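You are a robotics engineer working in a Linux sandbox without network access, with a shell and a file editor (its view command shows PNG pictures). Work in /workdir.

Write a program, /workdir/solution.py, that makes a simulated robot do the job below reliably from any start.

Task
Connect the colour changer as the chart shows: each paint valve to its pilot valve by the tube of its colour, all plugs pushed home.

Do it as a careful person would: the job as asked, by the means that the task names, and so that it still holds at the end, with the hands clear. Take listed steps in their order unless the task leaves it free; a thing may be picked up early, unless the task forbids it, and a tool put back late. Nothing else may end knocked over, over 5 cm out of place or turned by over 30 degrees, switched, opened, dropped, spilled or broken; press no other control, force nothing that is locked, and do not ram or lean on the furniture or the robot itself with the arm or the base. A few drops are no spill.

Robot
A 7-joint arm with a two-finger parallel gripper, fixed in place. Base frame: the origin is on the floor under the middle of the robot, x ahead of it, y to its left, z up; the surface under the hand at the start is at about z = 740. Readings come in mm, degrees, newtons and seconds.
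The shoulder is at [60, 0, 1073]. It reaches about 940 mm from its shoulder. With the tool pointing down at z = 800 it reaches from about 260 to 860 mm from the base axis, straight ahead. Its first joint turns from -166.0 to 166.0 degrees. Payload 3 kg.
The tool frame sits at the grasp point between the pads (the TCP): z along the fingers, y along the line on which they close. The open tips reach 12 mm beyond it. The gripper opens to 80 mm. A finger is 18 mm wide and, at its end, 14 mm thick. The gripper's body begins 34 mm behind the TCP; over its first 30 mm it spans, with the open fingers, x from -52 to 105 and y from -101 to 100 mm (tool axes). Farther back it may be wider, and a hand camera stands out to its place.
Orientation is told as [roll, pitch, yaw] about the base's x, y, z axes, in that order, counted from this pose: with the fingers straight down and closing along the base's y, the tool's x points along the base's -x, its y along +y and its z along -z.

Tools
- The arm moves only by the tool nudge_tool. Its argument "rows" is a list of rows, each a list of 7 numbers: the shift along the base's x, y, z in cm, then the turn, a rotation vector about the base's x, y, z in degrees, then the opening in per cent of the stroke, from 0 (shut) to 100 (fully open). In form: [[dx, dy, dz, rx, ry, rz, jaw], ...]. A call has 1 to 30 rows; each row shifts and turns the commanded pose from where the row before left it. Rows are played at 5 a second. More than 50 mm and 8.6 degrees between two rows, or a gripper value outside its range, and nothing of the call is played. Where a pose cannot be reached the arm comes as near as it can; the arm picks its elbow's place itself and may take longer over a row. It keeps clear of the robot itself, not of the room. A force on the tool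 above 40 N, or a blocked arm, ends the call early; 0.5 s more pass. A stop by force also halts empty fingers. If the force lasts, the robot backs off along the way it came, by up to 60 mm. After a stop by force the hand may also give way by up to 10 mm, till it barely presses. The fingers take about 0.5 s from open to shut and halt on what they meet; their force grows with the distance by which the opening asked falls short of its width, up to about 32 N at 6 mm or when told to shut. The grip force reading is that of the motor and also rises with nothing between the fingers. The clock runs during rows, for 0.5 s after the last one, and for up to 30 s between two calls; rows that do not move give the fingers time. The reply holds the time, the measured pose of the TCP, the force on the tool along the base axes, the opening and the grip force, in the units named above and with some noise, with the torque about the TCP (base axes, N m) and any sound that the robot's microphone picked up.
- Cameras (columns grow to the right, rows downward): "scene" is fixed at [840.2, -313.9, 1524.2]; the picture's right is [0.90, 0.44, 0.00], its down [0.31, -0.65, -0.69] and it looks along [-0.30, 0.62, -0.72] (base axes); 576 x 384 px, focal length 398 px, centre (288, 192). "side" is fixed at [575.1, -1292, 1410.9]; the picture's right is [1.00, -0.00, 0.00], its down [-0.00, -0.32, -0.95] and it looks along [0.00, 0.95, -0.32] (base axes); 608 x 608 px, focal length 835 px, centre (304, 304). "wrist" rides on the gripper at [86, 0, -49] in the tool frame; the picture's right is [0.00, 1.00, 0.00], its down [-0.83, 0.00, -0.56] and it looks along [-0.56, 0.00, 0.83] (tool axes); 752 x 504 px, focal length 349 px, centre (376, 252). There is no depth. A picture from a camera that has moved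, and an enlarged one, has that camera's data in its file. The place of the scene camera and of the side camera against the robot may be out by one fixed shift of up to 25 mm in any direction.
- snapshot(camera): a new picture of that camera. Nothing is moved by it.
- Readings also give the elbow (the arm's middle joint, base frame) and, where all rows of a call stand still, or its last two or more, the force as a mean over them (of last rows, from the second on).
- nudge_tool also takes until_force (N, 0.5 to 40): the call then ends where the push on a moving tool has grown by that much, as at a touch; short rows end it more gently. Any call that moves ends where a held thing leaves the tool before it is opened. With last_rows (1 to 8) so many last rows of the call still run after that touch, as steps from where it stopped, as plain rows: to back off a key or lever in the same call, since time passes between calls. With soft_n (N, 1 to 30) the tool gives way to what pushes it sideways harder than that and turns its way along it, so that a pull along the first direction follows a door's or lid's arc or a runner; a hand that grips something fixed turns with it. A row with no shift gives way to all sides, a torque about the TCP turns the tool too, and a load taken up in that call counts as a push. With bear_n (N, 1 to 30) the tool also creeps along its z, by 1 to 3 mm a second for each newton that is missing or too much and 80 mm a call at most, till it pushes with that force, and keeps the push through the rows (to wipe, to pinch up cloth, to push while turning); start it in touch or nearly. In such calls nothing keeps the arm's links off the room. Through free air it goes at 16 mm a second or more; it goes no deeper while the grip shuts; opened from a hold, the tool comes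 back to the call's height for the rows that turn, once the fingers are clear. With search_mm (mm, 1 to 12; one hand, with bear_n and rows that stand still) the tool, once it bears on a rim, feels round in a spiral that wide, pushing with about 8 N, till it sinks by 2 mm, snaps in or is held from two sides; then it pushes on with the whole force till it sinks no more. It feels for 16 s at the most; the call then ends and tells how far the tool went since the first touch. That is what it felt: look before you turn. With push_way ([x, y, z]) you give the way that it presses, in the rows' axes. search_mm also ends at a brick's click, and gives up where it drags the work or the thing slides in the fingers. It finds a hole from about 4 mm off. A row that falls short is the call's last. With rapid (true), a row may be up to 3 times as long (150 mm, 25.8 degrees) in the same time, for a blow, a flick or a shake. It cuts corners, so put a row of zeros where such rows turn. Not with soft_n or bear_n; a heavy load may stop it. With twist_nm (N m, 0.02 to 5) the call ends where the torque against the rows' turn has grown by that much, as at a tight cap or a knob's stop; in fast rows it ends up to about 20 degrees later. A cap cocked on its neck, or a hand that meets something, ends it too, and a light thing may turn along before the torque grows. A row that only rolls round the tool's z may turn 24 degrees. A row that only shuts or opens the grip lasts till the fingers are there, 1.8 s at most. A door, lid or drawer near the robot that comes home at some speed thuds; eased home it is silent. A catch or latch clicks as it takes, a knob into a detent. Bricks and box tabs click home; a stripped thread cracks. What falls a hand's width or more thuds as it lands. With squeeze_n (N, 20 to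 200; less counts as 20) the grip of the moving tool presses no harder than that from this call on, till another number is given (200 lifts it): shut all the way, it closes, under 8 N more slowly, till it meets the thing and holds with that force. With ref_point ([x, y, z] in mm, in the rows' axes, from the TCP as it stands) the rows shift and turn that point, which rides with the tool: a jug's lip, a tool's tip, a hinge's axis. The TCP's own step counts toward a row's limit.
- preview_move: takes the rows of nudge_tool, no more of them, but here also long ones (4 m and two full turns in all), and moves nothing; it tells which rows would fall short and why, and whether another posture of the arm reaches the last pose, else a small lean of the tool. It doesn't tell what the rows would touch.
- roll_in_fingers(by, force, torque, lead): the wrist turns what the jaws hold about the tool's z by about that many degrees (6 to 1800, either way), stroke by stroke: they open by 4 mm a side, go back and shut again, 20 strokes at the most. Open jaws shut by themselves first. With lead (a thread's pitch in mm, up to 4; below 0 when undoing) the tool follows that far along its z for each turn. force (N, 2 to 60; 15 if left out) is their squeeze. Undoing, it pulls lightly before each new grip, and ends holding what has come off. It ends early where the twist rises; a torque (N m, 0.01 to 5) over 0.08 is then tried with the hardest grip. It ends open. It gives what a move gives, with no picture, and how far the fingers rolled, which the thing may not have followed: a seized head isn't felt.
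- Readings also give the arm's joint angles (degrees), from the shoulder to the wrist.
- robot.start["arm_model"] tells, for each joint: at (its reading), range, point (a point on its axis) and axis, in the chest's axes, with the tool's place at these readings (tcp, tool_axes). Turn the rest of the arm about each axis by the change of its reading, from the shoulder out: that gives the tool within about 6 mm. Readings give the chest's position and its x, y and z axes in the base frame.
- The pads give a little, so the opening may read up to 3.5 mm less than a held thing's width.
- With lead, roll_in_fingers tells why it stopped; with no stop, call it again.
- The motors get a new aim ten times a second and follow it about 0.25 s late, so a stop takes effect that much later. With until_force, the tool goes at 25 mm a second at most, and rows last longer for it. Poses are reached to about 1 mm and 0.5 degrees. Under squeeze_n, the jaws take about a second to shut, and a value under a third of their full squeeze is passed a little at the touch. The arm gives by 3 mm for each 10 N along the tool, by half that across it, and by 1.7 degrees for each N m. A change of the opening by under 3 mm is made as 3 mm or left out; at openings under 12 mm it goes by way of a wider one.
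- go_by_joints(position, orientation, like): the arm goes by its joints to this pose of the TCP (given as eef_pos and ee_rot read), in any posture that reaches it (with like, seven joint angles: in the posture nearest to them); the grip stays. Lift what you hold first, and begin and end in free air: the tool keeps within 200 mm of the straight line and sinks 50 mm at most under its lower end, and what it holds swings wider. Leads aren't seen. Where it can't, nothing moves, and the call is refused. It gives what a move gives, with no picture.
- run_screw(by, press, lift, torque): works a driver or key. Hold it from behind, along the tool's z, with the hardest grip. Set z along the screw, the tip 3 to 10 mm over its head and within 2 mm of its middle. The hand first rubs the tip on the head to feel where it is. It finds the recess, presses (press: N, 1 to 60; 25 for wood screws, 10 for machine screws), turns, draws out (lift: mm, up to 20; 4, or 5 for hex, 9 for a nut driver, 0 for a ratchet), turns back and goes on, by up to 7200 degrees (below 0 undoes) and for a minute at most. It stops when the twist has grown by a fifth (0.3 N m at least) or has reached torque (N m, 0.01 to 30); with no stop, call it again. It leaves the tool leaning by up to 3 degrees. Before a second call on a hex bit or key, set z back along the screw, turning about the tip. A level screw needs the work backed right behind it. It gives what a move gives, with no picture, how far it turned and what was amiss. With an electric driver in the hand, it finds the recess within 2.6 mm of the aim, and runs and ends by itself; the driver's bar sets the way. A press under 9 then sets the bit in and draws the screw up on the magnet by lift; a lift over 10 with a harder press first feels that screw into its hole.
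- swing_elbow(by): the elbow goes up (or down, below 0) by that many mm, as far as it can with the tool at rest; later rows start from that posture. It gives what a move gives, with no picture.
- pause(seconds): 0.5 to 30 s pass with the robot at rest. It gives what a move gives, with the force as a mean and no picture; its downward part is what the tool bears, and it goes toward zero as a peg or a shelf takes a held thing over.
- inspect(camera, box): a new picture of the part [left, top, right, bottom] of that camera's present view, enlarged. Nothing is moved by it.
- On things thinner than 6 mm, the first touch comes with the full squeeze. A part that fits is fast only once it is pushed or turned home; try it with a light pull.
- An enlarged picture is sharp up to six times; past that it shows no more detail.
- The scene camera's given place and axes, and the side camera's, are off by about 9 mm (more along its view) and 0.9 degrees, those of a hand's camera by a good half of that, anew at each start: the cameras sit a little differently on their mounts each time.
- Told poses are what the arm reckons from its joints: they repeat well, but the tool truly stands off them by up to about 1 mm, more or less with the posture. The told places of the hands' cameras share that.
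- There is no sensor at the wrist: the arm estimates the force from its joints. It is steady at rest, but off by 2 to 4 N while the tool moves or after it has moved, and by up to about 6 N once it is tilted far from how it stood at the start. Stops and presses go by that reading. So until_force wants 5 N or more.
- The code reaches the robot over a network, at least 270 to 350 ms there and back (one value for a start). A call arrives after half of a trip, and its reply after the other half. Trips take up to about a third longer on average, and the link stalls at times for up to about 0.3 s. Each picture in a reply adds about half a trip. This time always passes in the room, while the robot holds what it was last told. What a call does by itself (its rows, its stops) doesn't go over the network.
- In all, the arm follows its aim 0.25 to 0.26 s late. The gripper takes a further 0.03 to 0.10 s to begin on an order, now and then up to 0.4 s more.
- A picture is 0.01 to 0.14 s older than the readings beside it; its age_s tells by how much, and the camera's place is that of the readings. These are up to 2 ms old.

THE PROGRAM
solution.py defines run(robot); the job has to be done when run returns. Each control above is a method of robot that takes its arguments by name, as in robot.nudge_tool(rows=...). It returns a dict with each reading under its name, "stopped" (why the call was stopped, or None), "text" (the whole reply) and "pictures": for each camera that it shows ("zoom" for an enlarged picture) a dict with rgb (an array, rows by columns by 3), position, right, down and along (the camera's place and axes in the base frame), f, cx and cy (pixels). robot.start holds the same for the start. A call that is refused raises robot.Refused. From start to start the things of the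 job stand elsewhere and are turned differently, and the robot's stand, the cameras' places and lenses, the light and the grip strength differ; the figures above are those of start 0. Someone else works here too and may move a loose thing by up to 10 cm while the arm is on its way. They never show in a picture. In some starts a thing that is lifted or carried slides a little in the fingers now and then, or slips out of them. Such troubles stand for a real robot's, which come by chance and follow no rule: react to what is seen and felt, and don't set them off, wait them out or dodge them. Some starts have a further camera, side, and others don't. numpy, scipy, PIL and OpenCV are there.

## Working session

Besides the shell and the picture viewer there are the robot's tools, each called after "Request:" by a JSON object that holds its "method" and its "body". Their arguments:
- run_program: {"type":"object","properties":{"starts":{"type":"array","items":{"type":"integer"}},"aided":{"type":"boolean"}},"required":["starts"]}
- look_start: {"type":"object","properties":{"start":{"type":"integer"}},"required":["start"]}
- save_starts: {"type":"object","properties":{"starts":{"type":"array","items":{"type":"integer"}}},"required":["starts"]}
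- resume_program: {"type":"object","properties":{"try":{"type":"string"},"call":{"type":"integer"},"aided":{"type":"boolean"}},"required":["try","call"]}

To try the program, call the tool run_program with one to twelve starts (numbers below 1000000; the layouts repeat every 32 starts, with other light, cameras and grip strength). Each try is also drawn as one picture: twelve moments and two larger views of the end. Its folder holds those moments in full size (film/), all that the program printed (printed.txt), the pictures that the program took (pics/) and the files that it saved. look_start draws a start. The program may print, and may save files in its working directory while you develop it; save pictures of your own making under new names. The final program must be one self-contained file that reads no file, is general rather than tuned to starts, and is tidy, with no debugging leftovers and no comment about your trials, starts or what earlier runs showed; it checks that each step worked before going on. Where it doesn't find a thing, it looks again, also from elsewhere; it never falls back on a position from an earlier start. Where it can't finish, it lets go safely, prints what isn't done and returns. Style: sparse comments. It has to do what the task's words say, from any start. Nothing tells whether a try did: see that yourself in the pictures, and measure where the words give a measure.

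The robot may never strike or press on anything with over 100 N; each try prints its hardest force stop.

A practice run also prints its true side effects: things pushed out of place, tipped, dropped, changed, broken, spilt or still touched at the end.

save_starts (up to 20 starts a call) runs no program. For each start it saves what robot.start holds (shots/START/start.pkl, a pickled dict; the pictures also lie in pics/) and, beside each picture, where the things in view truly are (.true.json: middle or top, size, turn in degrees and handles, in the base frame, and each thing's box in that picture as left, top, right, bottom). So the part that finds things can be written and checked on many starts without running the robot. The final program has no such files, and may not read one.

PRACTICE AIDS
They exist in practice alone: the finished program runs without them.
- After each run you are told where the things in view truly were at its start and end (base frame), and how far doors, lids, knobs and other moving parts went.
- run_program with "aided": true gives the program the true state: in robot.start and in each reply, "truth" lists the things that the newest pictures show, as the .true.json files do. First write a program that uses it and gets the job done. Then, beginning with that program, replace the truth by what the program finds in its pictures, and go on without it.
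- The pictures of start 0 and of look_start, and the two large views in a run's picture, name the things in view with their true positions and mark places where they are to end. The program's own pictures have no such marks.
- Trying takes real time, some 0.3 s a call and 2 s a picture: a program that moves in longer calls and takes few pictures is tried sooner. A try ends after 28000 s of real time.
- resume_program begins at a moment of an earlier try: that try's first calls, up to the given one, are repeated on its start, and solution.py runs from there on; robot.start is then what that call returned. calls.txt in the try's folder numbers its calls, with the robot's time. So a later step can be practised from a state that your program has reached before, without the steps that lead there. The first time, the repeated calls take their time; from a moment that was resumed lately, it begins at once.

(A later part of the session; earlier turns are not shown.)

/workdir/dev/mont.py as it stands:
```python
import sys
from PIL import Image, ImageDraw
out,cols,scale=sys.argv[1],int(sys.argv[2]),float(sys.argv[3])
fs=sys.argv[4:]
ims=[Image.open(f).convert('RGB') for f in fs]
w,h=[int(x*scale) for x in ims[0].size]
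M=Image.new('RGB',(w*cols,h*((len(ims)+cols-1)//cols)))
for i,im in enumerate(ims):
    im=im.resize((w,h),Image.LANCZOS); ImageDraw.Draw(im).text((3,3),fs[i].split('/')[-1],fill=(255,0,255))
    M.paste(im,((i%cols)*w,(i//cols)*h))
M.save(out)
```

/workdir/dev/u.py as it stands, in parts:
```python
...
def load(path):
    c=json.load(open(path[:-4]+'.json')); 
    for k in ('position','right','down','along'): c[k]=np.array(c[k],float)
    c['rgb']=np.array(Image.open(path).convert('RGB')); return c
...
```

View /workdir/pics/a.png

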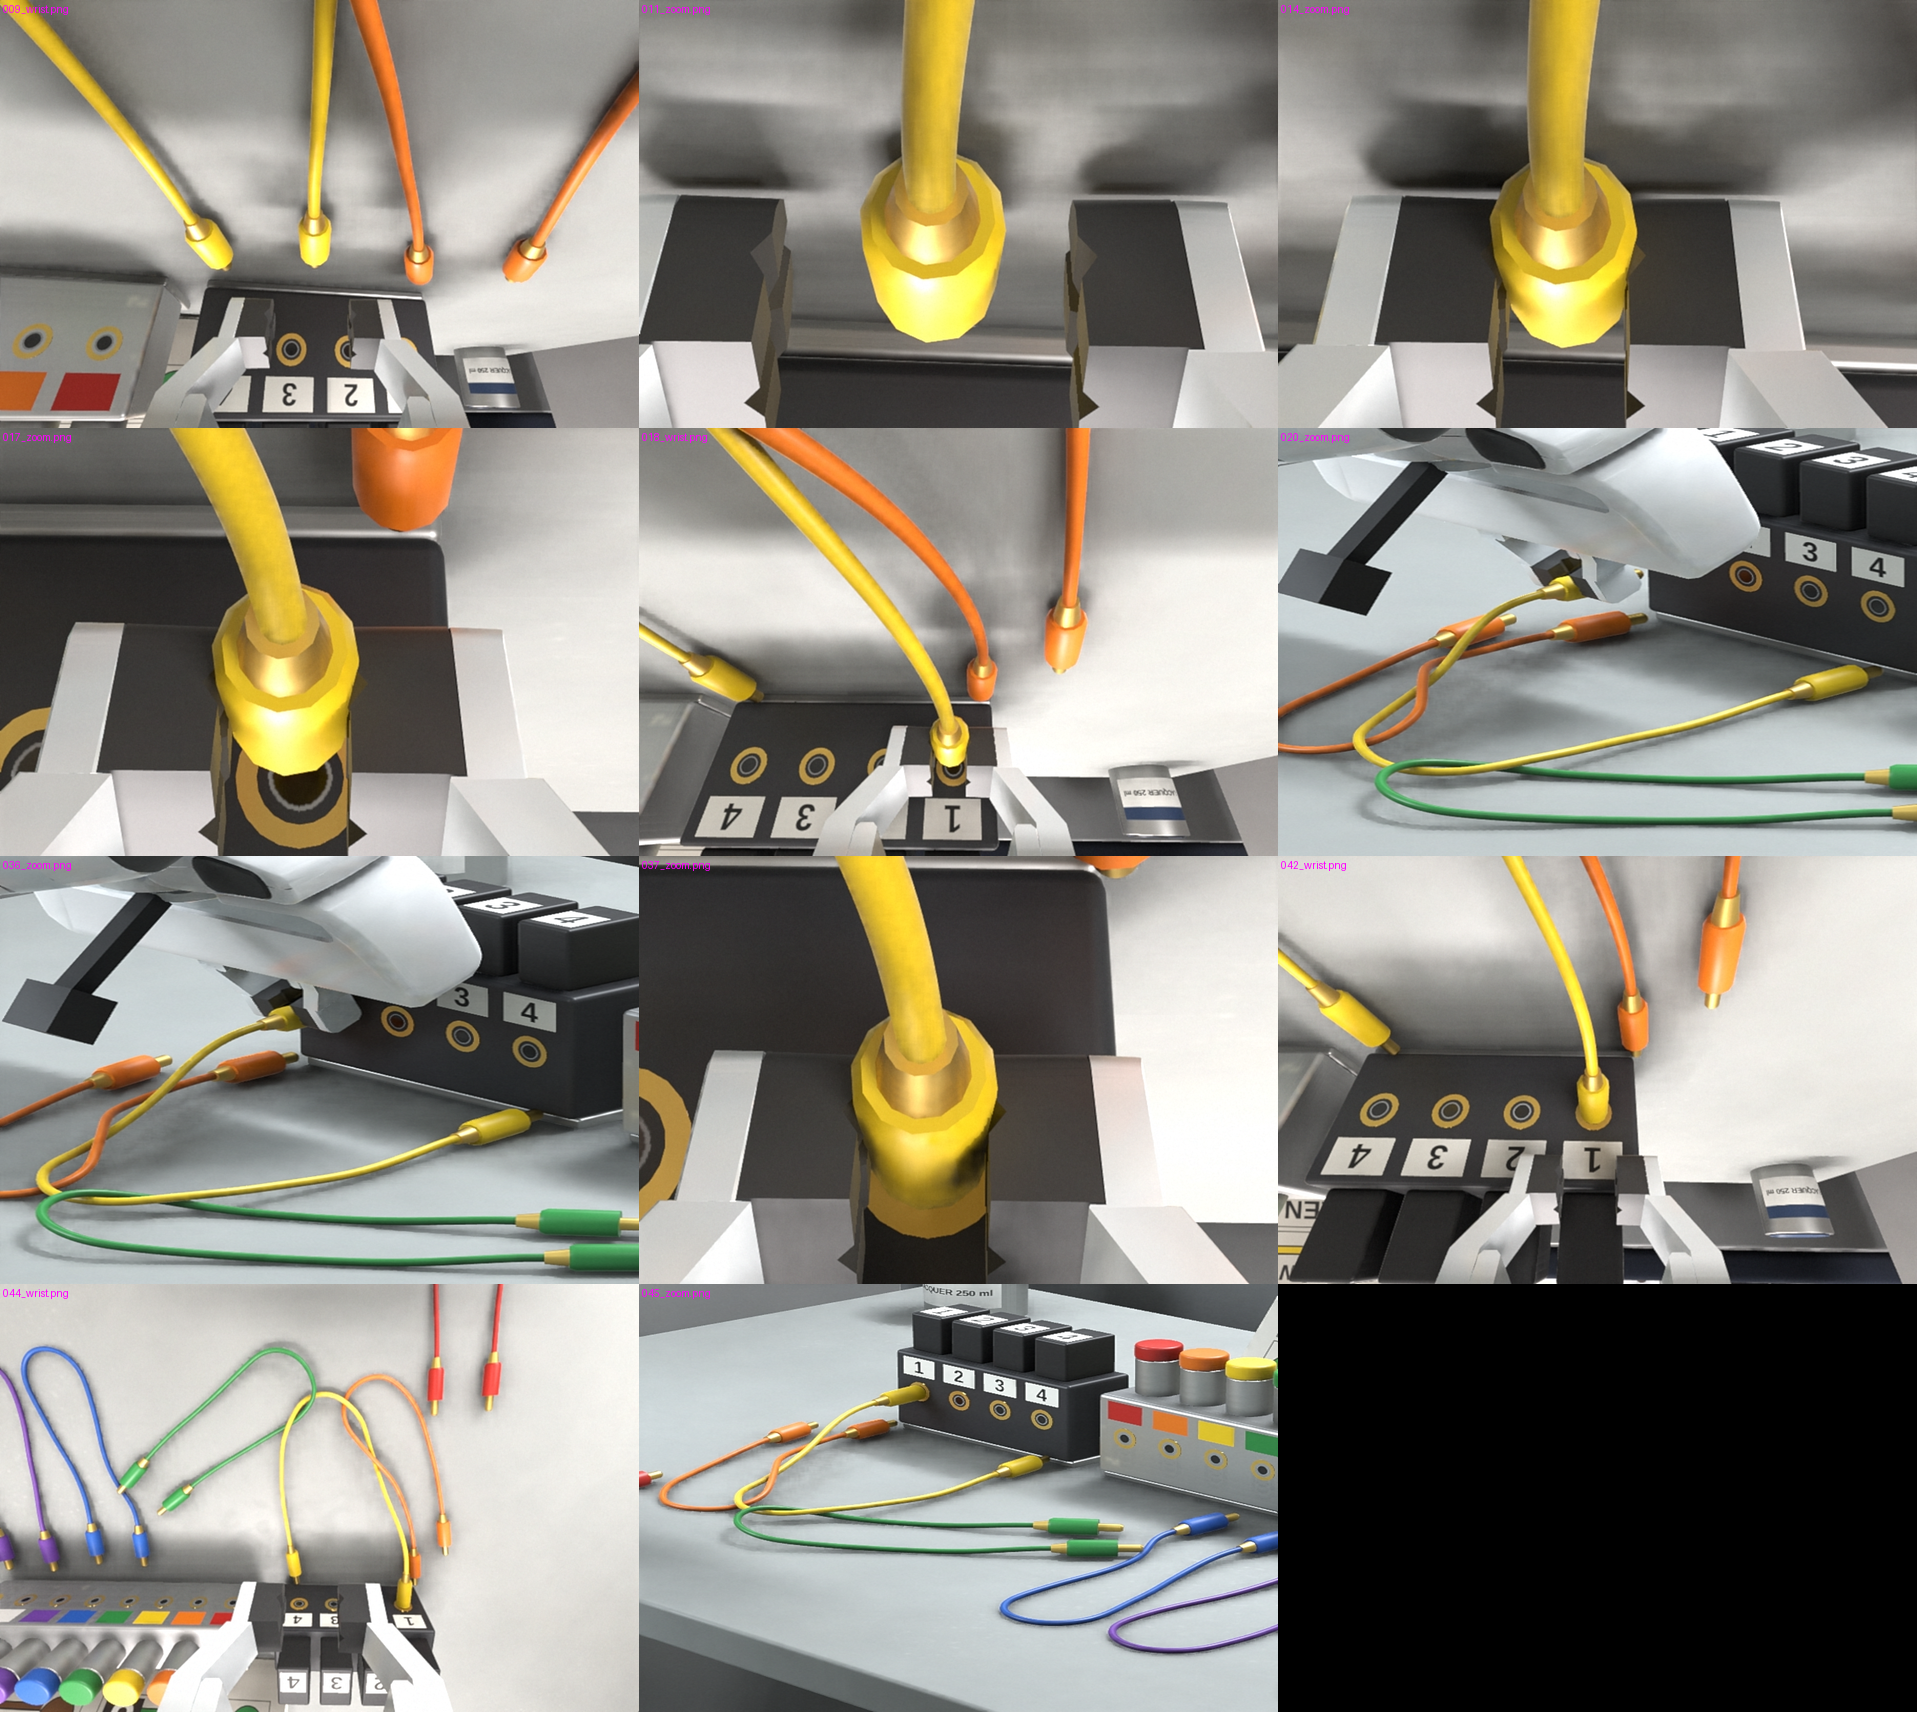

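```bash
mkdir -p /workdir/src; cd /workdir/src; cat > a_core.py <<'EOF'
"""Connects the colour changer's pilot tubes as its chart shows.

Lengths are mm, angles degrees. The work frame lies on the bench under the middle of the
socket row: x into the valve blocks, y along them to the left, z up.
"""
import cv2
import numpy as np
from scipy import ndimage
from scipy.optimize import least_squares, linear_sum_assignment
from scipy.spatial import cKDTree
from scipy.spatial.transform import Rotation

COLOURS = ("red", "orange", "yellow", "green", "blue", "purple", "white", "brown")
HUES = {"red": 0, "orange": 25, "yellow": 52, "green": 130, "blue": 218, "purple": 274}

# The colour changer
BENCH_Z = 740.0
PAINT_Y = np.array([119.0, 85, 51, 17, -17, -51, -85, -119])
PILOT_Y = np.array([286.0, 252, 218, 184, -184, -218, -252, -286])
SOCKET_Y = np.r_[PAINT_Y, PILOT_Y]
SOCKET_Z, LABEL_Z, CAP_X, CAP_Z = 39.0, 61.0, 25.0, 108.0

TOOL_DOWN = np.diag([-1.0, 1.0, -1.0])
UP = np.array([0.0, 0.0, 1.0])


class GiveUp(Exception):
    pass


def unit(v):
    return v / np.maximum(np.linalg.norm(v, axis=-1, keepdims=True), 1e-9)


def wrap(angle):
    return (angle + 180) % 360 - 180


def turn_z(angle):
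    return Rotation.from_euler("z", angle, degrees=True).as_matrix()


def heading(yaw, pitch=0.0):
    yaw, pitch = np.broadcast_arrays(np.radians(yaw), np.radians(pitch))
    return np.stack([np.cos(yaw) * np.cos(pitch), np.sin(yaw) * np.cos(pitch), np.sin(pitch)], -1)


def yaw_of(v):
    return np.degrees(np.arctan2(v[..., 1], v[..., 0]))


def tool_axes(yaw=0.0, lean=0.0, roll=0.0):
    """Tool axes as columns; a positive lean swings the fingertips forward."""
    return Rotation.from_euler("xyz", [roll, -lean, yaw], degrees=True).as_matrix() @ TOOL_DOWN


def grid(xs, ys, zs):
    return np.stack(np.meshgrid(xs, ys, zs, indexing="ij"), -1).astype(np.float32).squeeze()


def blur(image, sigma):
    return cv2.GaussianBlur(image.astype(np.float32), (0, 0), sigma)


def ramp(x, zero, one):
    return np.clip((x - zero) / (one - zero), 0, 1)


class View:
    """A picture with its camera in the work frame (frame: x, y, z, yaw in the base frame)."""

    def __init__(self, picture, frame, mount=np.zeros(6)):
        told = np.stack([picture[k] for k in ("right", "down", "along")], 1)
        told = Rotation.from_matrix(told).as_matrix()
        back = turn_z(-frame[3])
        self.pos = back @ (picture["position"] + told @ mount[:3] - frame[:3])
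        self.axes = back @ told @ Rotation.from_rotvec(mount[3:], degrees=True).as_matrix()
        self.f, self.centre = picture["f"], np.array([picture["cx"], picture["cy"]]) - 0.5
        self.rgb = picture["rgb"]

    def project(self, points):
        q = (points - self.pos) @ self.axes
        return q[..., :2] * (self.f / np.maximum(q[..., 2:], 1.0)) + self.centre

    def sample(self, image, points, outside=0.0):
        uv = self.project(points).astype(np.float32).reshape(-1, 2)
        padded = np.pad(uv, ((0, -len(uv) % 512), (0, 0))).reshape(-1, 512, 2)
        values = cv2.remap(image.astype(np.float32, copy=False), padded.clip(-9, 9999), None,
                           cv2.INTER_LINEAR, borderValue=(outside,) * 4)
        depth = image.shape[2:]
        return values.reshape(-1, *depth)[:len(uv)].reshape(points.shape[:-1] + depth)

    def shows(self, points):
        uv = self.project(points)
        return ((uv >= 0) & (uv <= np.array(self.rgb.shape[1::-1]) - 1)).all(-1)


EOF
cat > b_fixture.py <<'EOF'
def guess_changer(view):
    """Best (score, x, y, yaw) for the rows of coloured caps and labels between dark blocks."""
    hue, sat, val = cv2.split(cv2.cvtColor(blur(view.rgb, 0.7) / 255, cv2.COLOR_RGB2HSV))
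    step, pad = 5.0, 70
    xs, ys = np.arange(-200, 1200, step), np.arange(-1100, 1100, step)

    def level(mask, z):
        return np.pad(blur(view.sample(mask, grid(xs, ys, z)), 0.8), pad)

    marks = []
    for y, centre in zip(PAINT_Y, HUES.values()):
        mask = (abs(wrap(hue - centre)) < (13 if centre < 90 else 28)) & (sat > 0.35) & (val > 0.15)
        marks += [(level(mask, CAP_Z), CAP_X, y), (level(mask, LABEL_Z), 0, y)]
    dark = 0.25 * level((val < 0.5 * np.percentile(val, 80)) & (sat < 0.35), 20)
    marks += [(dark, 0, y) for y in PILOT_Y]
    best = (0.0, 0.0, 0.0, 0.0)
    for yaw in np.arange(-120, 120, 2.0):
        total, turn = 0, turn_z(yaw)[:2, :2]
        for image, x, y in marks:
            i, j = np.rint(turn @ [x, y] / step).astype(int) + pad
            total = total + image[i:i + len(xs), j:j + len(ys)]
        i, j = np.unravel_index(total.argmax(), total.shape)
        best = max(best, (total[i, j], xs[i], ys[j], yaw))
    return best


def peak(scores):
    """Height and sub-cell place of a score map's maximum, counted from the map's middle."""
    i, j = np.array(np.unravel_index(scores[1:-1, 1:-1].argmax(), np.array(scores.shape) - 2)) + 1
    fine = [0.5 * (a - c) / min(a - 2 * b + c, -1e-6)
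            for a, b, c in (scores[i - 1:i + 2, j], scores[i, j - 1:j + 2])]
    if max(np.abs(fine)) > 1:
        return 0.0, np.zeros(2)
    return scores[i, j], np.array([i, j]) + fine - (np.array(scores.shape) - 1) / 2


def find_rings(view, reach, ys=SOCKET_Y):
    """The sockets' brass rings as (expected point, point seen on the blocks' face)."""
    cell = 0.25
    span = np.arange(-11, 11.1, cell)
    radius = np.hypot(*np.meshgrid(span, span))
    template = blur((radius > 5.75) & (radius < 8.5), 2.5)
    span = np.arange(-11 - reach, 11.1 + reach, cell)
    found = []
    for y in ys:
        points = grid(0, y + span, SOCKET_Z + span)
        if view.shows(points).all():
            patch = view.sample(view.rgb, points)
            scores = cv2.matchTemplate(patch[..., 0] - patch[..., 2], template, cv2.TM_CCOEFF_NORMED)
            score, shift = peak(scores)
            if score > 0.8:
                centre = np.array([0, y, SOCKET_Z])
                found.append((centre, centre + np.r_[0, shift * cell]))
    return found


def adjust(sightings, frame, mount):
    """Fits the work frame and the wrist camera's mounting error to ring sightings."""
    def misfit(x):
        errors = [(View(picture, x[:4], x[4:]).project(points) - pixels).ravel()
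                  for picture, points, pixels in sightings]
        return np.concatenate(errors + [x[4:7] / 8, x[7:] / 0.8, [(x[2] - BENCH_Z) / 10]])

    fit = least_squares(misfit, np.r_[frame, mount], loss="soft_l1")
    return fit.x[:4], fit.x[4:], np.sqrt(np.mean(fit.fun[:-7] ** 2))


EOF
cd ../dev; cat > t2.py <<'EOF'
import pickle,time
exec(open('../src/a_core.py').read()+open('../src/b_fixture.py').read())
np.set_printoptions(precision=1, suppress=True, linewidth=160)
for s in range(32):
    d=pickle.load(open(f'../shots/{s}/start.pkl','rb'));t=time.time()
    g=[np.array(guess_changer(View(p,np.array([0,0,740,0.])))) for p in d['pictures'].values()]
    b=max(g,key=lambda x:x[0]); sh=turn_z(-b[3])@(np.array([60-b[1],-b[2],0]))
    print(s,*g,'shoulder',sh[:2],round(time.time()-t,1))
EOF
python3 t2.py
```

```text
0 [ 11.1 680.  335.   44. ] [ 13. 695. 345.  46.] [ 13.2 695.  465.   44. ] shoulder [-779.8  106.6] 0.6
1 [ 10.5 665.  375.   46. ] [ 11.2 665.  380.   44. ] [ 13.5 650.  380.   44. ] shoulder [-688.4  136.5] 0.6
2 [ 12.8 495.  465.   46. ] [  6. 520. 440.  46.] [ 13.2 500.  490.   44. ] shoulder [-656.9  -46.8] 0.7
3 [ 10.9 595.  355.   46. ] [ 12.5 600.  385.   46. ] [ 13. 590. 380.  46.] shoulder [-641.5  117.3] 0.8
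4 [ 12.7 645.  405.   44. ] [ 13.4 640.  415.   46. ] [ 11.8 630.  430.   46. ] shoulder [-701.4  128.9] 0.8
5 [ 10.7 545.  460.   46. ] [ 12.5 535.  440.   44. ] [ 13.4 555.  470.   44. ] shoulder [-682.6    5.8] 0.8
6 [ 12.3 575.  360.   44. ] [ 13.4 560.  350.   44. ] [ 13.6 575.  345.   44. ] shoulder [-610.1  109.6] 0.8
7 [ 12.1 650.  240.   44. ] [ 11.3 625.  275.   44. ] [ 13.1 650.  265.   44. ] shoulder [-608.5  219.2] 0.8
8 [ 13. 600. 380.  46.] [ 11.5 600.  385.   46. ] [ 13.8 600.  365.   44. ] shoulder [-642.   112.6] 0.8
9 [ 12.9 565.  490.   46. ] [ 11.4 600.  460.   44. ] [ 13. 615. 445.  46.] shoulder [-705.6   90.1] 0.7
10 [ 13.5 555.  415.   46. ] [ 12.6 555.  410.   44. ] [ 13.7 560.  390.   42. ] shoulder [-632.5   44.7] 0.7
11 [ 11.2 670.  460.   44. ] [ 12.8 660.  455.   46. ] [ 12.6 660.  460.   46. ] shoulder [-744.1  115.5] 0.7
12 [ 13.2 500.  370.   44. ] [ 11.1 520.  375.   44. ] [ 11.2 515.  390.   46. ] shoulder [-573.5   39.5] 0.7
13 [ 12.5 495.  380.   46. ] [  2.4 945.  185.   84. ] [ 13.5 520.  385.   44. ] shoulder [-598.3   42.6] 0.7
14 [ 13. 550. 400.  44.] [ 13.6 570.  420.   44. ] [ 13.5 555.  425.   46. ] shoulder [-658.6   52.2] 0.7
15 [ 13.4 565.  490.   44. ] [  9.5 560.  500.   44. ] [ 13.6 560.  435.   42. ] shoulder [-662.6   11.3] 0.7
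16 [ 11.7 645.  425.   46. ] [ 12.2 625.  415.   46. ] [ 12.9 645.  425.   46. ] shoulder [-712.1  125.6] 0.8
17 [ 13.3 560.  360.   46. ] [ 10.6 555.  345.   44. ] [ 13.5 555.  350.   44. ] shoulder [-599.2   92.1] 0.8
18 [ 12.4 670.  455.   44. ] [ 13.8 670.  465.   46. ] [ 13.5 675.  460.   46. ] shoulder [-758.2  115.8] 0.7
19 [ 12.4 615.  355.   44. ] [ 13.4 630.  350.   46. ] [ 13.6 625.  360.   46. ] shoulder [-651.4  156.3] 0.7
20 [ 13.1 590.  400.   46. ] [ 11.5 640.  415.   46. ] [ 12.8 615.  405.   44. ] shoulder [-655.9  103.4] 0.7
21 [ 12.9 595.  450.   44. ] [ 13. 580. 445.  46.] [ 13.9 630.  440.   44. ] shoulder [-715.7   79.4] 0.7
22 [ 10.7 560.  365.   44. ] [ 12.5 555.  335.   44. ] [ 13.7 550.  340.   46. ] shoulder [-585.   116.3] 0.7
23 [ 11.9 620.  490.   44. ] [ 13.7 635.  480.   46. ] [ 13.3 635.  495.   44. ] shoulder [-744.7   80.2] 0.8
24 [ 12.7 685.  360.   44. ] [ 13.2 665.  390.   46. ] [ 13.5 665.  375.   46. ] shoulder [-690.   174.7] 0.7
25 [ 11.2 715.  335.   44. ] [  8.5 695.  330.   46. ] [ 13.8 715.  320.   44. ] shoulder [-693.5  224.8] 0.7
26 [ 12.3 595.  420.   46. ] [ 11.6 595.  385.   46. ] [ 13.6 615.  390.   44. ] shoulder [-670.2  105. ] 0.7
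27 [ 13.6 590.  455.   46. ] [ 12.3 565.  500.   46. ] [ 12.3 575.  460.   46. ] shoulder [-695.5   65.2] 0.7
28 [ 12.5 680.  385.   46. ] [ 13.1 710.  340.   44. ] [ 13.6 640.  360.   48. ] shoulder [-655.6  190.1] 0.7
29 [ 12. 585. 340.  46.] [ 12.4 550.  345.   44. ] [ 12.3 585.  355.   46. ] shoulder [-592.1   92.2] 0.7
30 [ 12.6 650.  390.   44. ] [ 13.6 680.  375.   44. ] [ 13.8 645.  395.   46. ] shoulder [-690.5  146.4] 0.7
31 [  13.1  765.  -140.     0. ] [  11.8  790.  -155.    -2. ] [  13.4  780.  -150.    -2. ] shoulder [-724.8  124.8] 0.7
```

```bash
cd /workdir/src; cat > f_arm.py <<'EOF'
class Arm:
    """Moves the tool and takes wrist pictures, all in the work frame."""

    def __init__(self, robot):
        self.robot = robot
        self.frame, self.mount = np.array([0, 0, BENCH_Z, 0]), np.zeros(6)
        self.reading = robot.start
        self.opening = self.reading["grip_width"]
        self.shoulder_in_base = np.array(self.reading["chest position"]) + [60, 0, 0]
        self.aim = self.pose_in_base()

    def pose_in_base(self):
        turn = Rotation.from_euler("xyz", self.reading["ee_rot"], degrees=True).as_matrix()
        return np.array(self.reading["eef_pos"]), turn @ TOOL_DOWN

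    def local(self, point):
        return (point - self.frame[:3]) @ turn_z(self.frame[3])

    @property
    def pos(self):
        return self.local(self.pose_in_base()[0])

    @property
    def axes(self):
        return turn_z(-self.frame[3]) @ self.pose_in_base()[1]

    @property
    def force(self):
        return np.array(self.reading["wrist_force"]) @ turn_z(self.frame[3])

    @property
    def width(self):
        return self.reading["grip_width"]

    def stretch(self, pos, axes):
        """Distance from the shoulder to the wrist's centre."""
        along = axes[..., 2]
        out = pos - 207 * along - self.local(self.shoulder_in_base)
        axial = (out * along).sum(-1)
        return np.hypot(axial, np.sqrt((out ** 2).sum(-1) - axial ** 2) - 88)

    def rows(self, poses, step):
        turn, (here, facing), rows = turn_z(self.frame[3]), self.aim, []
        for pos, axes in poses:
            there = here if pos is None else turn @ pos + self.frame[:3]
            turned = facing if axes is None else turn @ axes
            spin = Rotation.from_matrix(turned @ facing.T).as_rotvec(degrees=True)
            count = int(max(np.linalg.norm(there - here) / step, np.linalg.norm(spin) / 8)) + 1
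            row = np.r_[(there - here) / 10, spin] / count
            rows += [row.tolist() + [float(np.clip(self.opening / 0.8, 0, 100))]] * count
            here, facing = there, turned
        return rows, (here, facing)

    def follow(self, poses, opening=None, step=45.0, rest=0, **options):
        """Goes through the poses; False if the move was stopped."""
        if opening is not None:
            self.opening = opening
        rows, aim = self.rows(poses, step)
        rows += [[0.0] * 6 + rows[-1][6:]] * rest
        for first in range(0, len(rows), 30):
            self.reading = self.robot.nudge_tool(rows=rows[first:first + 30], **options)
            TRACE(self)  # DEV
            if self.reading["stopped"]:
                self.aim = self.pose_in_base()
                return False
        self.aim = aim
        return True

    def move(self, pos=None, axes=None, **options):
        return self.follow([(pos, axes)], **options)

    def within_reach(self, pos, axes):
        pos = np.array(pos, float)
        inward = unit((self.local(self.shoulder_in_base) - pos) * [1, 1, 0])
        while self.stretch(pos, axes) > 680:
            pos += 5 * inward
        return pos

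    def picture(self):
        return self.robot.snapshot(camera="wrist")["pictures"]["wrist"]

    def picture_from(self, pos, axes):
        self.move(self.within_reach(pos, axes), axes, opening=80, rest=1)
        return self.picture()

    def view(self, picture):
        return View(picture, self.frame, self.mount)


EOF
cat > g_setup.py <<'EOF'
def find_changer(arm):
    """Sets the work frame roughly and returns a wrist picture of the whole changer."""
    base = np.array([0, 0, BENCH_Z, 0])

    def pictures():
        start = arm.robot.start["pictures"]
        yield from (start[name] for name in ("wrist", "scene", "side") if name in start)
        for bearing in (45, 0, -45, 80):
            arm.frame = base
            yield arm.picture_from(430 * heading(bearing) + 330 * UP, tool_axes(bearing, 10))
            yield arm.robot.snapshot(camera="scene")["pictures"]["scene"]

    for picture in pictures():
        for confirmed in (False, True):
            score, x, y, yaw = guess_changer(View(picture, base))
            if score < 8:
                break
            arm.frame = np.array([x, y, BENCH_Z, yaw])
            if confirmed:
                return picture
            picture = arm.picture_from([-190, 0, 250], tool_axes(0, 28))
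    raise GiveUp("the colour changer was not found")


def calibrate(arm, overview):
    """Refines the work frame and the camera mount from several views of the sockets."""
    stations = [([-130, 0, 150], (0, 35, 0)), ([-120, 220, 110], (-30, 22, 0)),
                ([-90, 200, 130], (0, 10, 20)), ([-80, 20, 100], (0, 25, 0)),
                ([-110, -150, 130], (0, 20, -20)), ([-130, -170, 110], (28, 25, 0))]
    sightings, error = [], np.inf

    def add(picture, reach):
        view = arm.view(picture)
        rings = find_rings(view, reach)
        if len(rings) < 3:
            return error
        points, seen = map(np.array, zip(*rings))
        sightings.append((picture, points, view.project(seen)))
        arm.frame, arm.mount, misfit = adjust(sightings, arm.frame, arm.mount)
        LOG("cal", len(rings), arm.frame, arm.mount, round(misfit, 2))  # DEV
        return misfit

    add(overview, 15)
    for lift in (0, 25):
        for pos, angles in stations:
            error = add(arm.picture_from(pos + lift * UP, tool_axes(*angles)), 12)
        if len(sightings) >= 6 and error < 1.5:
            return
    raise GiveUp("the sockets could not be measured")


EOF
cat > ../dev/devhooks.py <<'EOF'
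import pickle, time
np.set_printoptions(precision=1, suppress=True, linewidth=200)
CALLS = [0]
def LOG(*a):
    print(f'[{CALLS[0]}]', *[np.round(x, 2) if isinstance(x, (float, np.floating)) else x for x in a])
STD = ('clock','eef_pos','ee_rot','wrist_force','wrist_torque','grip_width','grip_force','joint angles','elbow','chest position','chest axes',"joints allow a turn about the tool's z of",'mean force')
def TRACE(arm):
    r = arm.reading
    extra = [l for l in r['text'].split('\n') if l.split(':')[0] not in STD]
    with open('trace.txt', 'a') as f:
        print(CALLS[0], r['clock'], arm.pos, np.array(r['ee_rot']) - [0, 0, arm.frame[3]], 'F', arm.force, 'w', arm.width, np.array(r['joint angles']).round(), extra, file=f)
def SAVE(name, obj):
    pickle.dump(obj, open(f'{CALLS[0]:04d}_{name}.pkl', 'wb'))
class Counted:
    def __init__(s, robot): s._r = robot
    def __getattr__(s, k):
        a = getattr(s._r, k)
        if k in ('start', 'Refused'): return a
        def f(**kw):
            CALLS[0] += 1
            return a(**kw)
        return f


EOF
cd ..; cat src/a_core.py dev/devhooks.py src/b_fixture.py src/f_arm.py src/g_setup.py > solution.py; cat >> solution.py <<'EOF'
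def run(robot):
    robot = Counted(robot)
    arm = Arm(robot)
    calibrate(arm, find_changer(arm))
    pics = []
    for y0 in (-230, 230):
        for pos, lean in (([-120, y0 - 90, 200], -12), ([-230, y0, 210], 0), ([-120, y0 + 90, 200], -12)):
            pics.append(arm.picture_from(pos, tool_axes(0, lean)))
    pics.append(arm.picture_from([-60, 0, 290], tool_axes(0, 30)))
    SAVE('data', (arm.frame, arm.mount, pics))
    pickle.dump(robot.preview_move(rows=[[90,0,0,0,0,0,100]]), open('pv.pkl','wb'))
    pickle.dump(robot.preview_move(rows=[[-5,0,0,0,0,0,100]]), open('pv2.pkl','wb'))
EOF
df -h /workdir | tail -1
```

```text
/dev/vda        252G  1.6G   80G   2% /
```

Request:
{"method": "run_program", "body": {"starts": [0,5,6,12]}}

```text
start 0: the program ran to its end; ended at 42 s after 30 calls; force stops 0; side effects: none; picture: runs/007_start0/film.png
truly, at the start (base frame, mm): red tube middle [255.0, 347.0, 742.0]; red plug middle [307.0, 448.0, 746.0], turned -39.0 degrees; red plug middle [344.0, 417.0, 746.0], turned -39.0 degrees; orange tube middle [409.0, 408.0, 744.0]; orange plug middle [424.0, 525.0, 746.0], turned -18.0 degrees; orange plug middle [466.0, 501.0, 746.0], turned -19.0 degrees; yellow tube middle [449.0, 349.0, 745.0]; yellow plug middle [493.0, 450.0, 746.0], turned -36.0 degrees; yellow plug middle [533.0, 428.0, 746.0], turned -35.0 degrees; green tube middle [487.0, 274.0, 744.0]; green plug middle [588.0, 323.0, 746.0], turned -74.0 degrees; green plug middle [601.0, 277.0, 747.0], turned -78.0 degrees; blue tube middle [608.0, 223.0, 743.0]; blue plug middle [657.0, 329.0, 746.0], turned -47.0 degrees; blue plug middle [690.0, 293.0, 746.0], turned -47.0 degrees; purple tube middle [668.0, 171.0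, 743.0]
truly, at the end (base frame, mm): red tube middle [255.0, 347.0, 742.0]; red plug middle [307.0, 448.0, 746.0], turned -39.0 degrees; red plug middle [344.0, 417.0, 746.0], turned -39.0 degrees; orange tube middle [409.0, 408.0, 744.0]; orange plug middle [424.0, 525.0, 746.0], turned -18.0 degrees; orange plug middle [466.0, 501.0, 746.0], turned -19.0 degrees; yellow tube middle [449.0, 349.0, 745.0]; yellow plug middle [493.0, 450.0, 746.0], turned -36.0 degrees; yellow plug middle [533.0, 428.0, 746.0], turned -35.0 degrees; green tube middle [487.0, 274.0, 744.0]; green plug middle [588.0, 323.0, 746.0], turned -74.0 degrees; green plug middle [601.0, 277.0, 747.0], turned -78.0 degrees; blue tube middle [608.0, 223.0, 743.0]; blue plug middle [657.0, 329.0, 746.0], turned -47.0 degrees; blue plug middle [690.0, 293.0, 746.0], turned -47.0 degrees; purple tube middle [668.0, 171.0, 743.0]
[2] cal 15 [711.  352.2 737.6  44.9] [-0.   1.3 -0.7 -0.1 -0.2 -0.4] 0.04
[4] cal 12 [708.4 351.5 735.3  45.2] [ 0.3 -0.5 -1.4  0.1 -0.  -0.6] 0.06
[6] cal 9 [700.7 347.9 734.6  45.3] [ 3.1 -3.  -8.5  0.4  0.  -0.6] 0.17
[8] cal 5 [700.6 346.4 740.2  45.1] [  2.5   2.3 -11.8   0.5  -0.1  -0.5] 0.27
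[10] cal 9 [700.8 346.3 740.8  45. ] [  2.8   3.2 -12.    0.5  -0.2  -0.5] 0.26
[12] cal 8 [700.9 346.3 740.9  45. ] [  2.7   3.2 -12.1   0.5  -0.2  -0.5] 0.24
[14] cal 11 [700.5 346.  740.7  45. ] [  2.7   2.6 -12.4   0.5  -0.2  -0.5] 0.28

start 5: the program ran to its end; ended at 42 s after 30 calls; force stops 0; side effects: none; picture: runs/007_start5/film.png
truly, at the start (base frame, mm): red tube middle [133.0, 606.0, 743.0]; red plug middle [226.0, 671.0, 746.0], turned -68.0 degrees; red plug middle [244.0, 626.0, 746.0], turned -68.0 degrees; orange tube middle [254.0, 494.0, 743.0]; orange plug middle [288.0, 598.0, 746.0], turned -22.0 degrees; orange plug middle [332.0, 580.0, 746.0], turned -22.0 degrees; yellow tube middle [233.0, 381.0, 743.0]; yellow plug middle [290.0, 479.0, 746.0], turned -42.0 degrees; yellow plug middle [325.0, 447.0, 747.0], turned -42.0 degrees; green tube middle [335.0, 421.0, 743.0]; green plug middle [357.0, 533.0, 746.0], turned -51.0 degrees; green plug middle [387.0, 496.0, 746.0], turned -51.0 degrees; blue tube middle [441.0, 196.0, 744.0]; blue plug middle [440.0, 310.0, 746.0], turned -11.0 degrees; blue plug middle [484.0, 298.0, 747.0], turned -10.0 degrees; purple tube middle [495.0, 204.0, 744.0]
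truly, at the end (base frame, mm): red tube middle [133.0, 606.0, 743.0]; red plug middle [226.0, 671.0, 746.0], turned -68.0 degrees; red plug middle [244.0, 626.0, 746.0], turned -68.0 degrees; orange tube middle [254.0, 494.0, 743.0]; orange plug middle [288.0, 598.0, 746.0], turned -22.0 degrees; orange plug middle [332.0, 580.0, 746.0], turned -22.0 degrees; yellow tube middle [233.0, 381.0, 743.0]; yellow plug middle [290.0, 479.0, 746.0], turned -42.0 degrees; yellow plug middle [325.0, 447.0, 747.0], turned -42.0 degrees; green tube middle [335.0, 421.0, 743.0]; green plug middle [357.0, 533.0, 746.0], turned -51.0 degrees; green plug middle [387.0, 496.0, 746.0], turned -51.0 degrees; blue tube middle [441.0, 196.0, 744.0]; blue plug middle [440.0, 310.0, 746.0], turned -11.0 degrees; blue plug middle [484.0, 298.0, 747.0], turned -10.0 degrees; purple tube middle [495.0, 204.0, 744.0]
[2] cal 16 [536.7 450.4 743.3  44.8] [ 0.  -1.8  0.9  0.1  0.   0. ] 0.03
[4] cal 12 [534.7 448.4 742.4  44.8] [-0.3 -4.3 -1.1  0.   0.   0.1] 0.13
[6] cal 10 [524.3 452.  743.1  44.8] [ 9.6 -4.4 -5.8  0.3  0.   0.1] 0.12
[8] cal 6 [523.5 453.1 742.4  44.9] [11.  -5.  -5.5  0.3  0.1  0. ] 0.35
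[10] cal 9 [523.4 452.8 741.7  44.9] [10.3 -5.5 -5.5  0.3  0.1  0. ] 0.35
[12] cal 8 [523.6 453.1 741.7  45. ] [10.3 -5.6 -5.4  0.3  0.2 -0. ] 0.34
[14] cal 14 [523.7 452.7 741.5  45. ] [ 9.8 -6.3 -5.5  0.2  0.2  0. ] 0.44

start 6: the program ran to its end; ended at 40 s after 30 calls; force stops 0; side effects: none; picture: runs/007_start6/film.png
truly, at the start (base frame, mm): red tube middle [124.0, 494.0, 743.0]; red plug middle [226.0, 544.0, 746.0], turned -76.0 degrees; red plug middle [238.0, 497.0, 746.0], turned -76.0 degrees; orange tube middle [282.0, 309.0, 743.0]; orange plug middle [270.0, 422.0, 746.0], turned -6.0 degrees; orange plug middle [317.0, 416.0, 746.0], turned -6.0 degrees; yellow tube middle [293.0, 221.0, 744.0]; yellow plug middle [327.0, 329.0, 746.0], turned -29.0 degrees; yellow plug middle [369.0, 305.0, 746.0], turned -30.0 degrees; green tube middle [405.0, 253.0, 743.0]; green plug middle [430.0, 364.0, 746.0], turned -25.0 degrees; green plug middle [473.0, 344.0, 746.0], turned -25.0 degrees; blue tube middle [473.0, 191.0, 743.0]; blue plug middle [496.0, 302.0, 746.0], turned -24.0 degrees; blue plug middle [540.0, 283.0, 746.0], turned -24.0 degrees; purple tube middle [489.0, 30.0, 744.0]
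truly, at the end (base frame, mm): red tube middle [124.0, 494.0, 743.0]; red plug middle [226.0, 544.0, 746.0], turned -76.0 degrees; red plug middle [238.0, 497.0, 746.0], turned -76.0 degrees; orange tube middle [282.0, 309.0, 743.0]; orange plug middle [270.0, 422.0, 746.0], turned -6.0 degrees; orange plug middle [317.0, 416.0, 746.0], turned -6.0 degrees; yellow tube middle [293.0, 221.0, 744.0]; yellow plug middle [327.0, 329.0, 746.0], turned -29.0 degrees; yellow plug middle [369.0, 305.0, 746.0], turned -30.0 degrees; green tube middle [405.0, 253.0, 743.0]; green plug middle [430.0, 364.0, 746.0], turned -25.0 degrees; green plug middle [473.0, 344.0, 746.0], turned -25.0 degrees; blue tube middle [473.0, 191.0, 743.0]; blue plug middle [496.0, 302.0, 746.0], turned -24.0 degrees; blue plug middle [540.0, 283.0, 746.0], turned -24.0 degrees; purple tube middle [489.0, 30.0, 744.0]
[2] cal 16 [553.8 346.7 740.8  45.3] [ 0.  -0.5  0.2  0.  -0.2 -0.4] 0.03
[4] cal 12 [557.2 352.9 737.6  45.7] [ 0.2  4.4  8.3  0.7  0.2 -0.6] 0.09
[6] cal 12 [558.6 344.7 737.8  45.6] [-5.9  3.6  3.8  0.9  0.  -0.6] 0.22
[8] cal 9 [556.  346.8 737.5  45.4] [-2.2  1.9  3.3  0.7 -0.1 -0.5] 0.36
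[10] cal 13 [556.3 347.7 738.6  45.4] [-1.7  2.8  3.6  0.6 -0.1 -0.5] 0.36
[12] cal 7 [557.  347.  738.9  45.3] [-2.4  2.9  3.3  0.5 -0.1 -0.4] 0.44
[14] cal 8 [557.  347.4 739.   45.3] [-2.3  3.1  3.7  0.5 -0.1 -0.4] 0.45

start 12: the program ran to its end; ended at 38 s after 30 calls; force stops 0; side effects: none; picture: runs/007_start12/film.png
truly, at the start (base frame, mm): red tube middle [184.0, 515.0, 743.0]; red plug middle [249.0, 608.0, 746.0], turned -47.0 degrees; red plug middle [281.0, 572.0, 746.0], turned -47.0 degrees; orange tube middle [209.0, 308.0, 743.0]; orange plug middle [209.0, 421.0, 746.0], turned -12.0 degrees; orange plug middle [256.0, 411.0, 746.0], turned -12.0 degrees; yellow tube middle [253.0, 430.0, 746.0]; yellow plug middle [328.0, 514.0, 746.0], turned -55.0 degrees; yellow plug middle [355.0, 474.0, 746.0], turned -55.0 degrees; green tube middle [343.0, 302.0, 743.0]; green plug middle [419.0, 386.0, 746.0], turned -54.0 degrees; green plug middle [447.0, 347.0, 746.0], turned -54.0 degrees; blue tube middle [424.0, 137.0, 744.0]; blue plug middle [421.0, 250.0, 746.0], turned -9.0 degrees; blue plug middle [468.0, 241.0, 746.0], turned -12.0 degrees; purple tube middle [455.0, 72.0, 745.0]
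truly, at the end (base frame, mm): red tube middle [184.0, 515.0, 743.0]; red plug middle [249.0, 608.0, 746.0], turned -47.0 degrees; red plug middle [281.0, 572.0, 746.0], turned -47.0 degrees; orange tube middle [209.0, 308.0, 743.0]; orange plug middle [209.0, 421.0, 746.0], turned -12.0 degrees; orange plug middle [256.0, 411.0, 746.0], turned -12.0 degrees; yellow tube middle [253.0, 430.0, 746.0]; yellow plug middle [328.0, 514.0, 746.0], turned -55.0 degrees; yellow plug middle [355.0, 474.0, 746.0], turned -55.0 degrees; green tube middle [343.0, 302.0, 743.0]; green plug middle [419.0, 386.0, 746.0], turned -54.0 degrees; green plug middle [447.0, 347.0, 746.0], turned -54.0 degrees; blue tube middle [424.0, 137.0, 744.0]; blue plug middle [421.0, 250.0, 746.0], turned -9.0 degrees; blue plug middle [468.0, 241.0, 746.0], turned -12.0 degrees; purple tube middle [455.0, 72.0, 745.0]
[2] cal 16 [523.7 382.8 737.1  45. ] [-0.   1.6 -0.8 -0.1  0.2  0.4] 0.03
[4] cal 12 [523.6 384.3 738.2  45.2] [ 0.2  2.3 -0.6 -0.2  0.4  0.3] 0.04
[6] cal 8 [523.6 381.1 738.4  45.2] [-2.   2.1 -2.7 -0.1  0.3  0.3] 0.07
[8] cal 5 [523.4 380.8 739.2  45.1] [-1.9  2.9 -3.3 -0.1  0.3  0.4] 0.09
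[10] cal 9 [523.4 381.1 739.7  45.1] [-1.3  3.3 -3.3 -0.1  0.2  0.4] 0.11
[12] cal 8 [523.3 381.6 740.2  45.1] [-0.7  3.8 -3.3 -0.1  0.2  0.4] 0.15
[14] cal 10 [523.3 381.4 740.1  45.1] [-0.8  3.7 -3.4 -0.1  0.2  0.4] 0.16
```

```bash
cd /workdir; python3 -c "
import pickle
print(pickle.load(open('runs/007_start0/pv.pkl','rb')));print(pickle.load(open('runs/007_start0/pv2.pkl','rb')))"; cat runs/007_start0/trace.txt; sed -i 's/^def LOG(\*a):/def LOG(*a):\n    with open("log.txt", "a") as f: print(f"[{CALLS[0]}]", *[np.round(x, 2) if isinstance(x, (float, np.floating)) else x for x in a], file=f)\ndef SAY(*a):/' dev/devhooks.py solution.py; python3 dev/mont.py pics/a.png 3 0.8 $(ls runs/007_start6/pics/*wrist.png | tail -7) $(ls runs/007_start5/pics/*wrist.png | tail -7 | head -2)
```

```text
{'stopped': None, 'text': 'would fall short: row 1 (row 1: the arm is stretched; short by 669.0 mm and 0.0 degrees; no clear posture reaches the last pose from here)', 'would fall short': 'row 1 (row 1: the arm is stretched; short by 669.0 mm and 0.0 degrees; no clear posture reaches the last pose from here)', 'pictures': {}}
{'stopped': None, 'text': 'every row is in reach', 'every row is in reach': '', 'pictures': {}}
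1 3.5 [-190.3    0.4  250.2] [  0.  -28.2  -0.2] F [-0.9  0.4  1.4] w 79.9 [ 78.  -2. -54. 142.  33.  16. -52.] []
3 6.2 [-129.3    0.3  149.7] [  0.1 -34.8  -0. ] F [-2.5  0.8  2.9] w 79.9 [ 64.  28. -36. 122.  94.  22. -97.] []
5 9.1 [-119.2  220.2  109.8] [ -0.4 -22.1 -30. ] F [-1.3  0.1  0.8] w 79.9 [106.  43. -52. 126.  60.  18.  -5.] []
7 12.2 [-90.3 199.8 130.1] [19.6 -9.9  0.1] F [ 0.4 -0.3  0.2] w 79.9 [ 78.  32. -39. 116.  61.  46. -50.] []
9 14.9 [-79.9  19.2  99.6] [ -0.1 -24.7   0.2] F [-1.4  0.4  1. ] w 79.9 [ 67.  40. -38. 114.  78.  26. -75.] []
11 17.6 [-110.1 -150.6  130. ] [-19.9 -20.2   0.2] F [-1.6  1.2  1.5] w 79.9 [ 63.  49. -49. 108.  67.  20. -69.] []
13 20.6 [-130.6 -170.4  110.2] [  0.  -25.   27.9] F [-0.5  1.3  1.1] w 79.9 [  39.   44.  -37.  100.   66.   51. -108.] []
15 23.6 [-160.7 -283.2  199.8] [-0.2 12.1  0.1] F [-0.   0.3 -0.5] w 79.9 [ 35.  60. -54.  64.  36.  82. -57.] []
17 25.7 [-230.9 -230.4  210.2] [0.1 0.  0.1] F [-0.8  0.6 -0.4] w 79.9 [ 53.  41. -61. 103.  41.  62. -68.] []
19 28.2 [-120.  -140.4  200.2] [-0.1 12.1 -0.2] F [-1.2  0.4  0.4] w 79.9 [ 56.  52. -57.  83.  35.  78. -49.] []
21 31.4 [-120.2  140.1  200.1] [-0.1 12.  -0.2] F [-0.6  1.  -0.6] w 79.9 [ 94.  40. -64. 107.  35.  71. -29.] []
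23 33.9 [-230.2  229.5  210.4] [ 0.1  0.  -0.2] F [-1.6  0.7  0.8] w 79.9 [144.  26. -96. 140.  35.  48. -23.] []
25 36.5 [-120.1  319.7  200. ] [-0.1 12.1  0. ] F [-1.5  0.4  1.1] w 79.9 [108.  39. -62. 105.  36.  73. -13.] []
27 40.1 [-59.6  -0.8 289.6] [ -0.3 -29.8   0.3] F [-1.3  1.6  1.3] w 79.9 [ 82.  26. -60. 114.  58.  35. -58.] []
```

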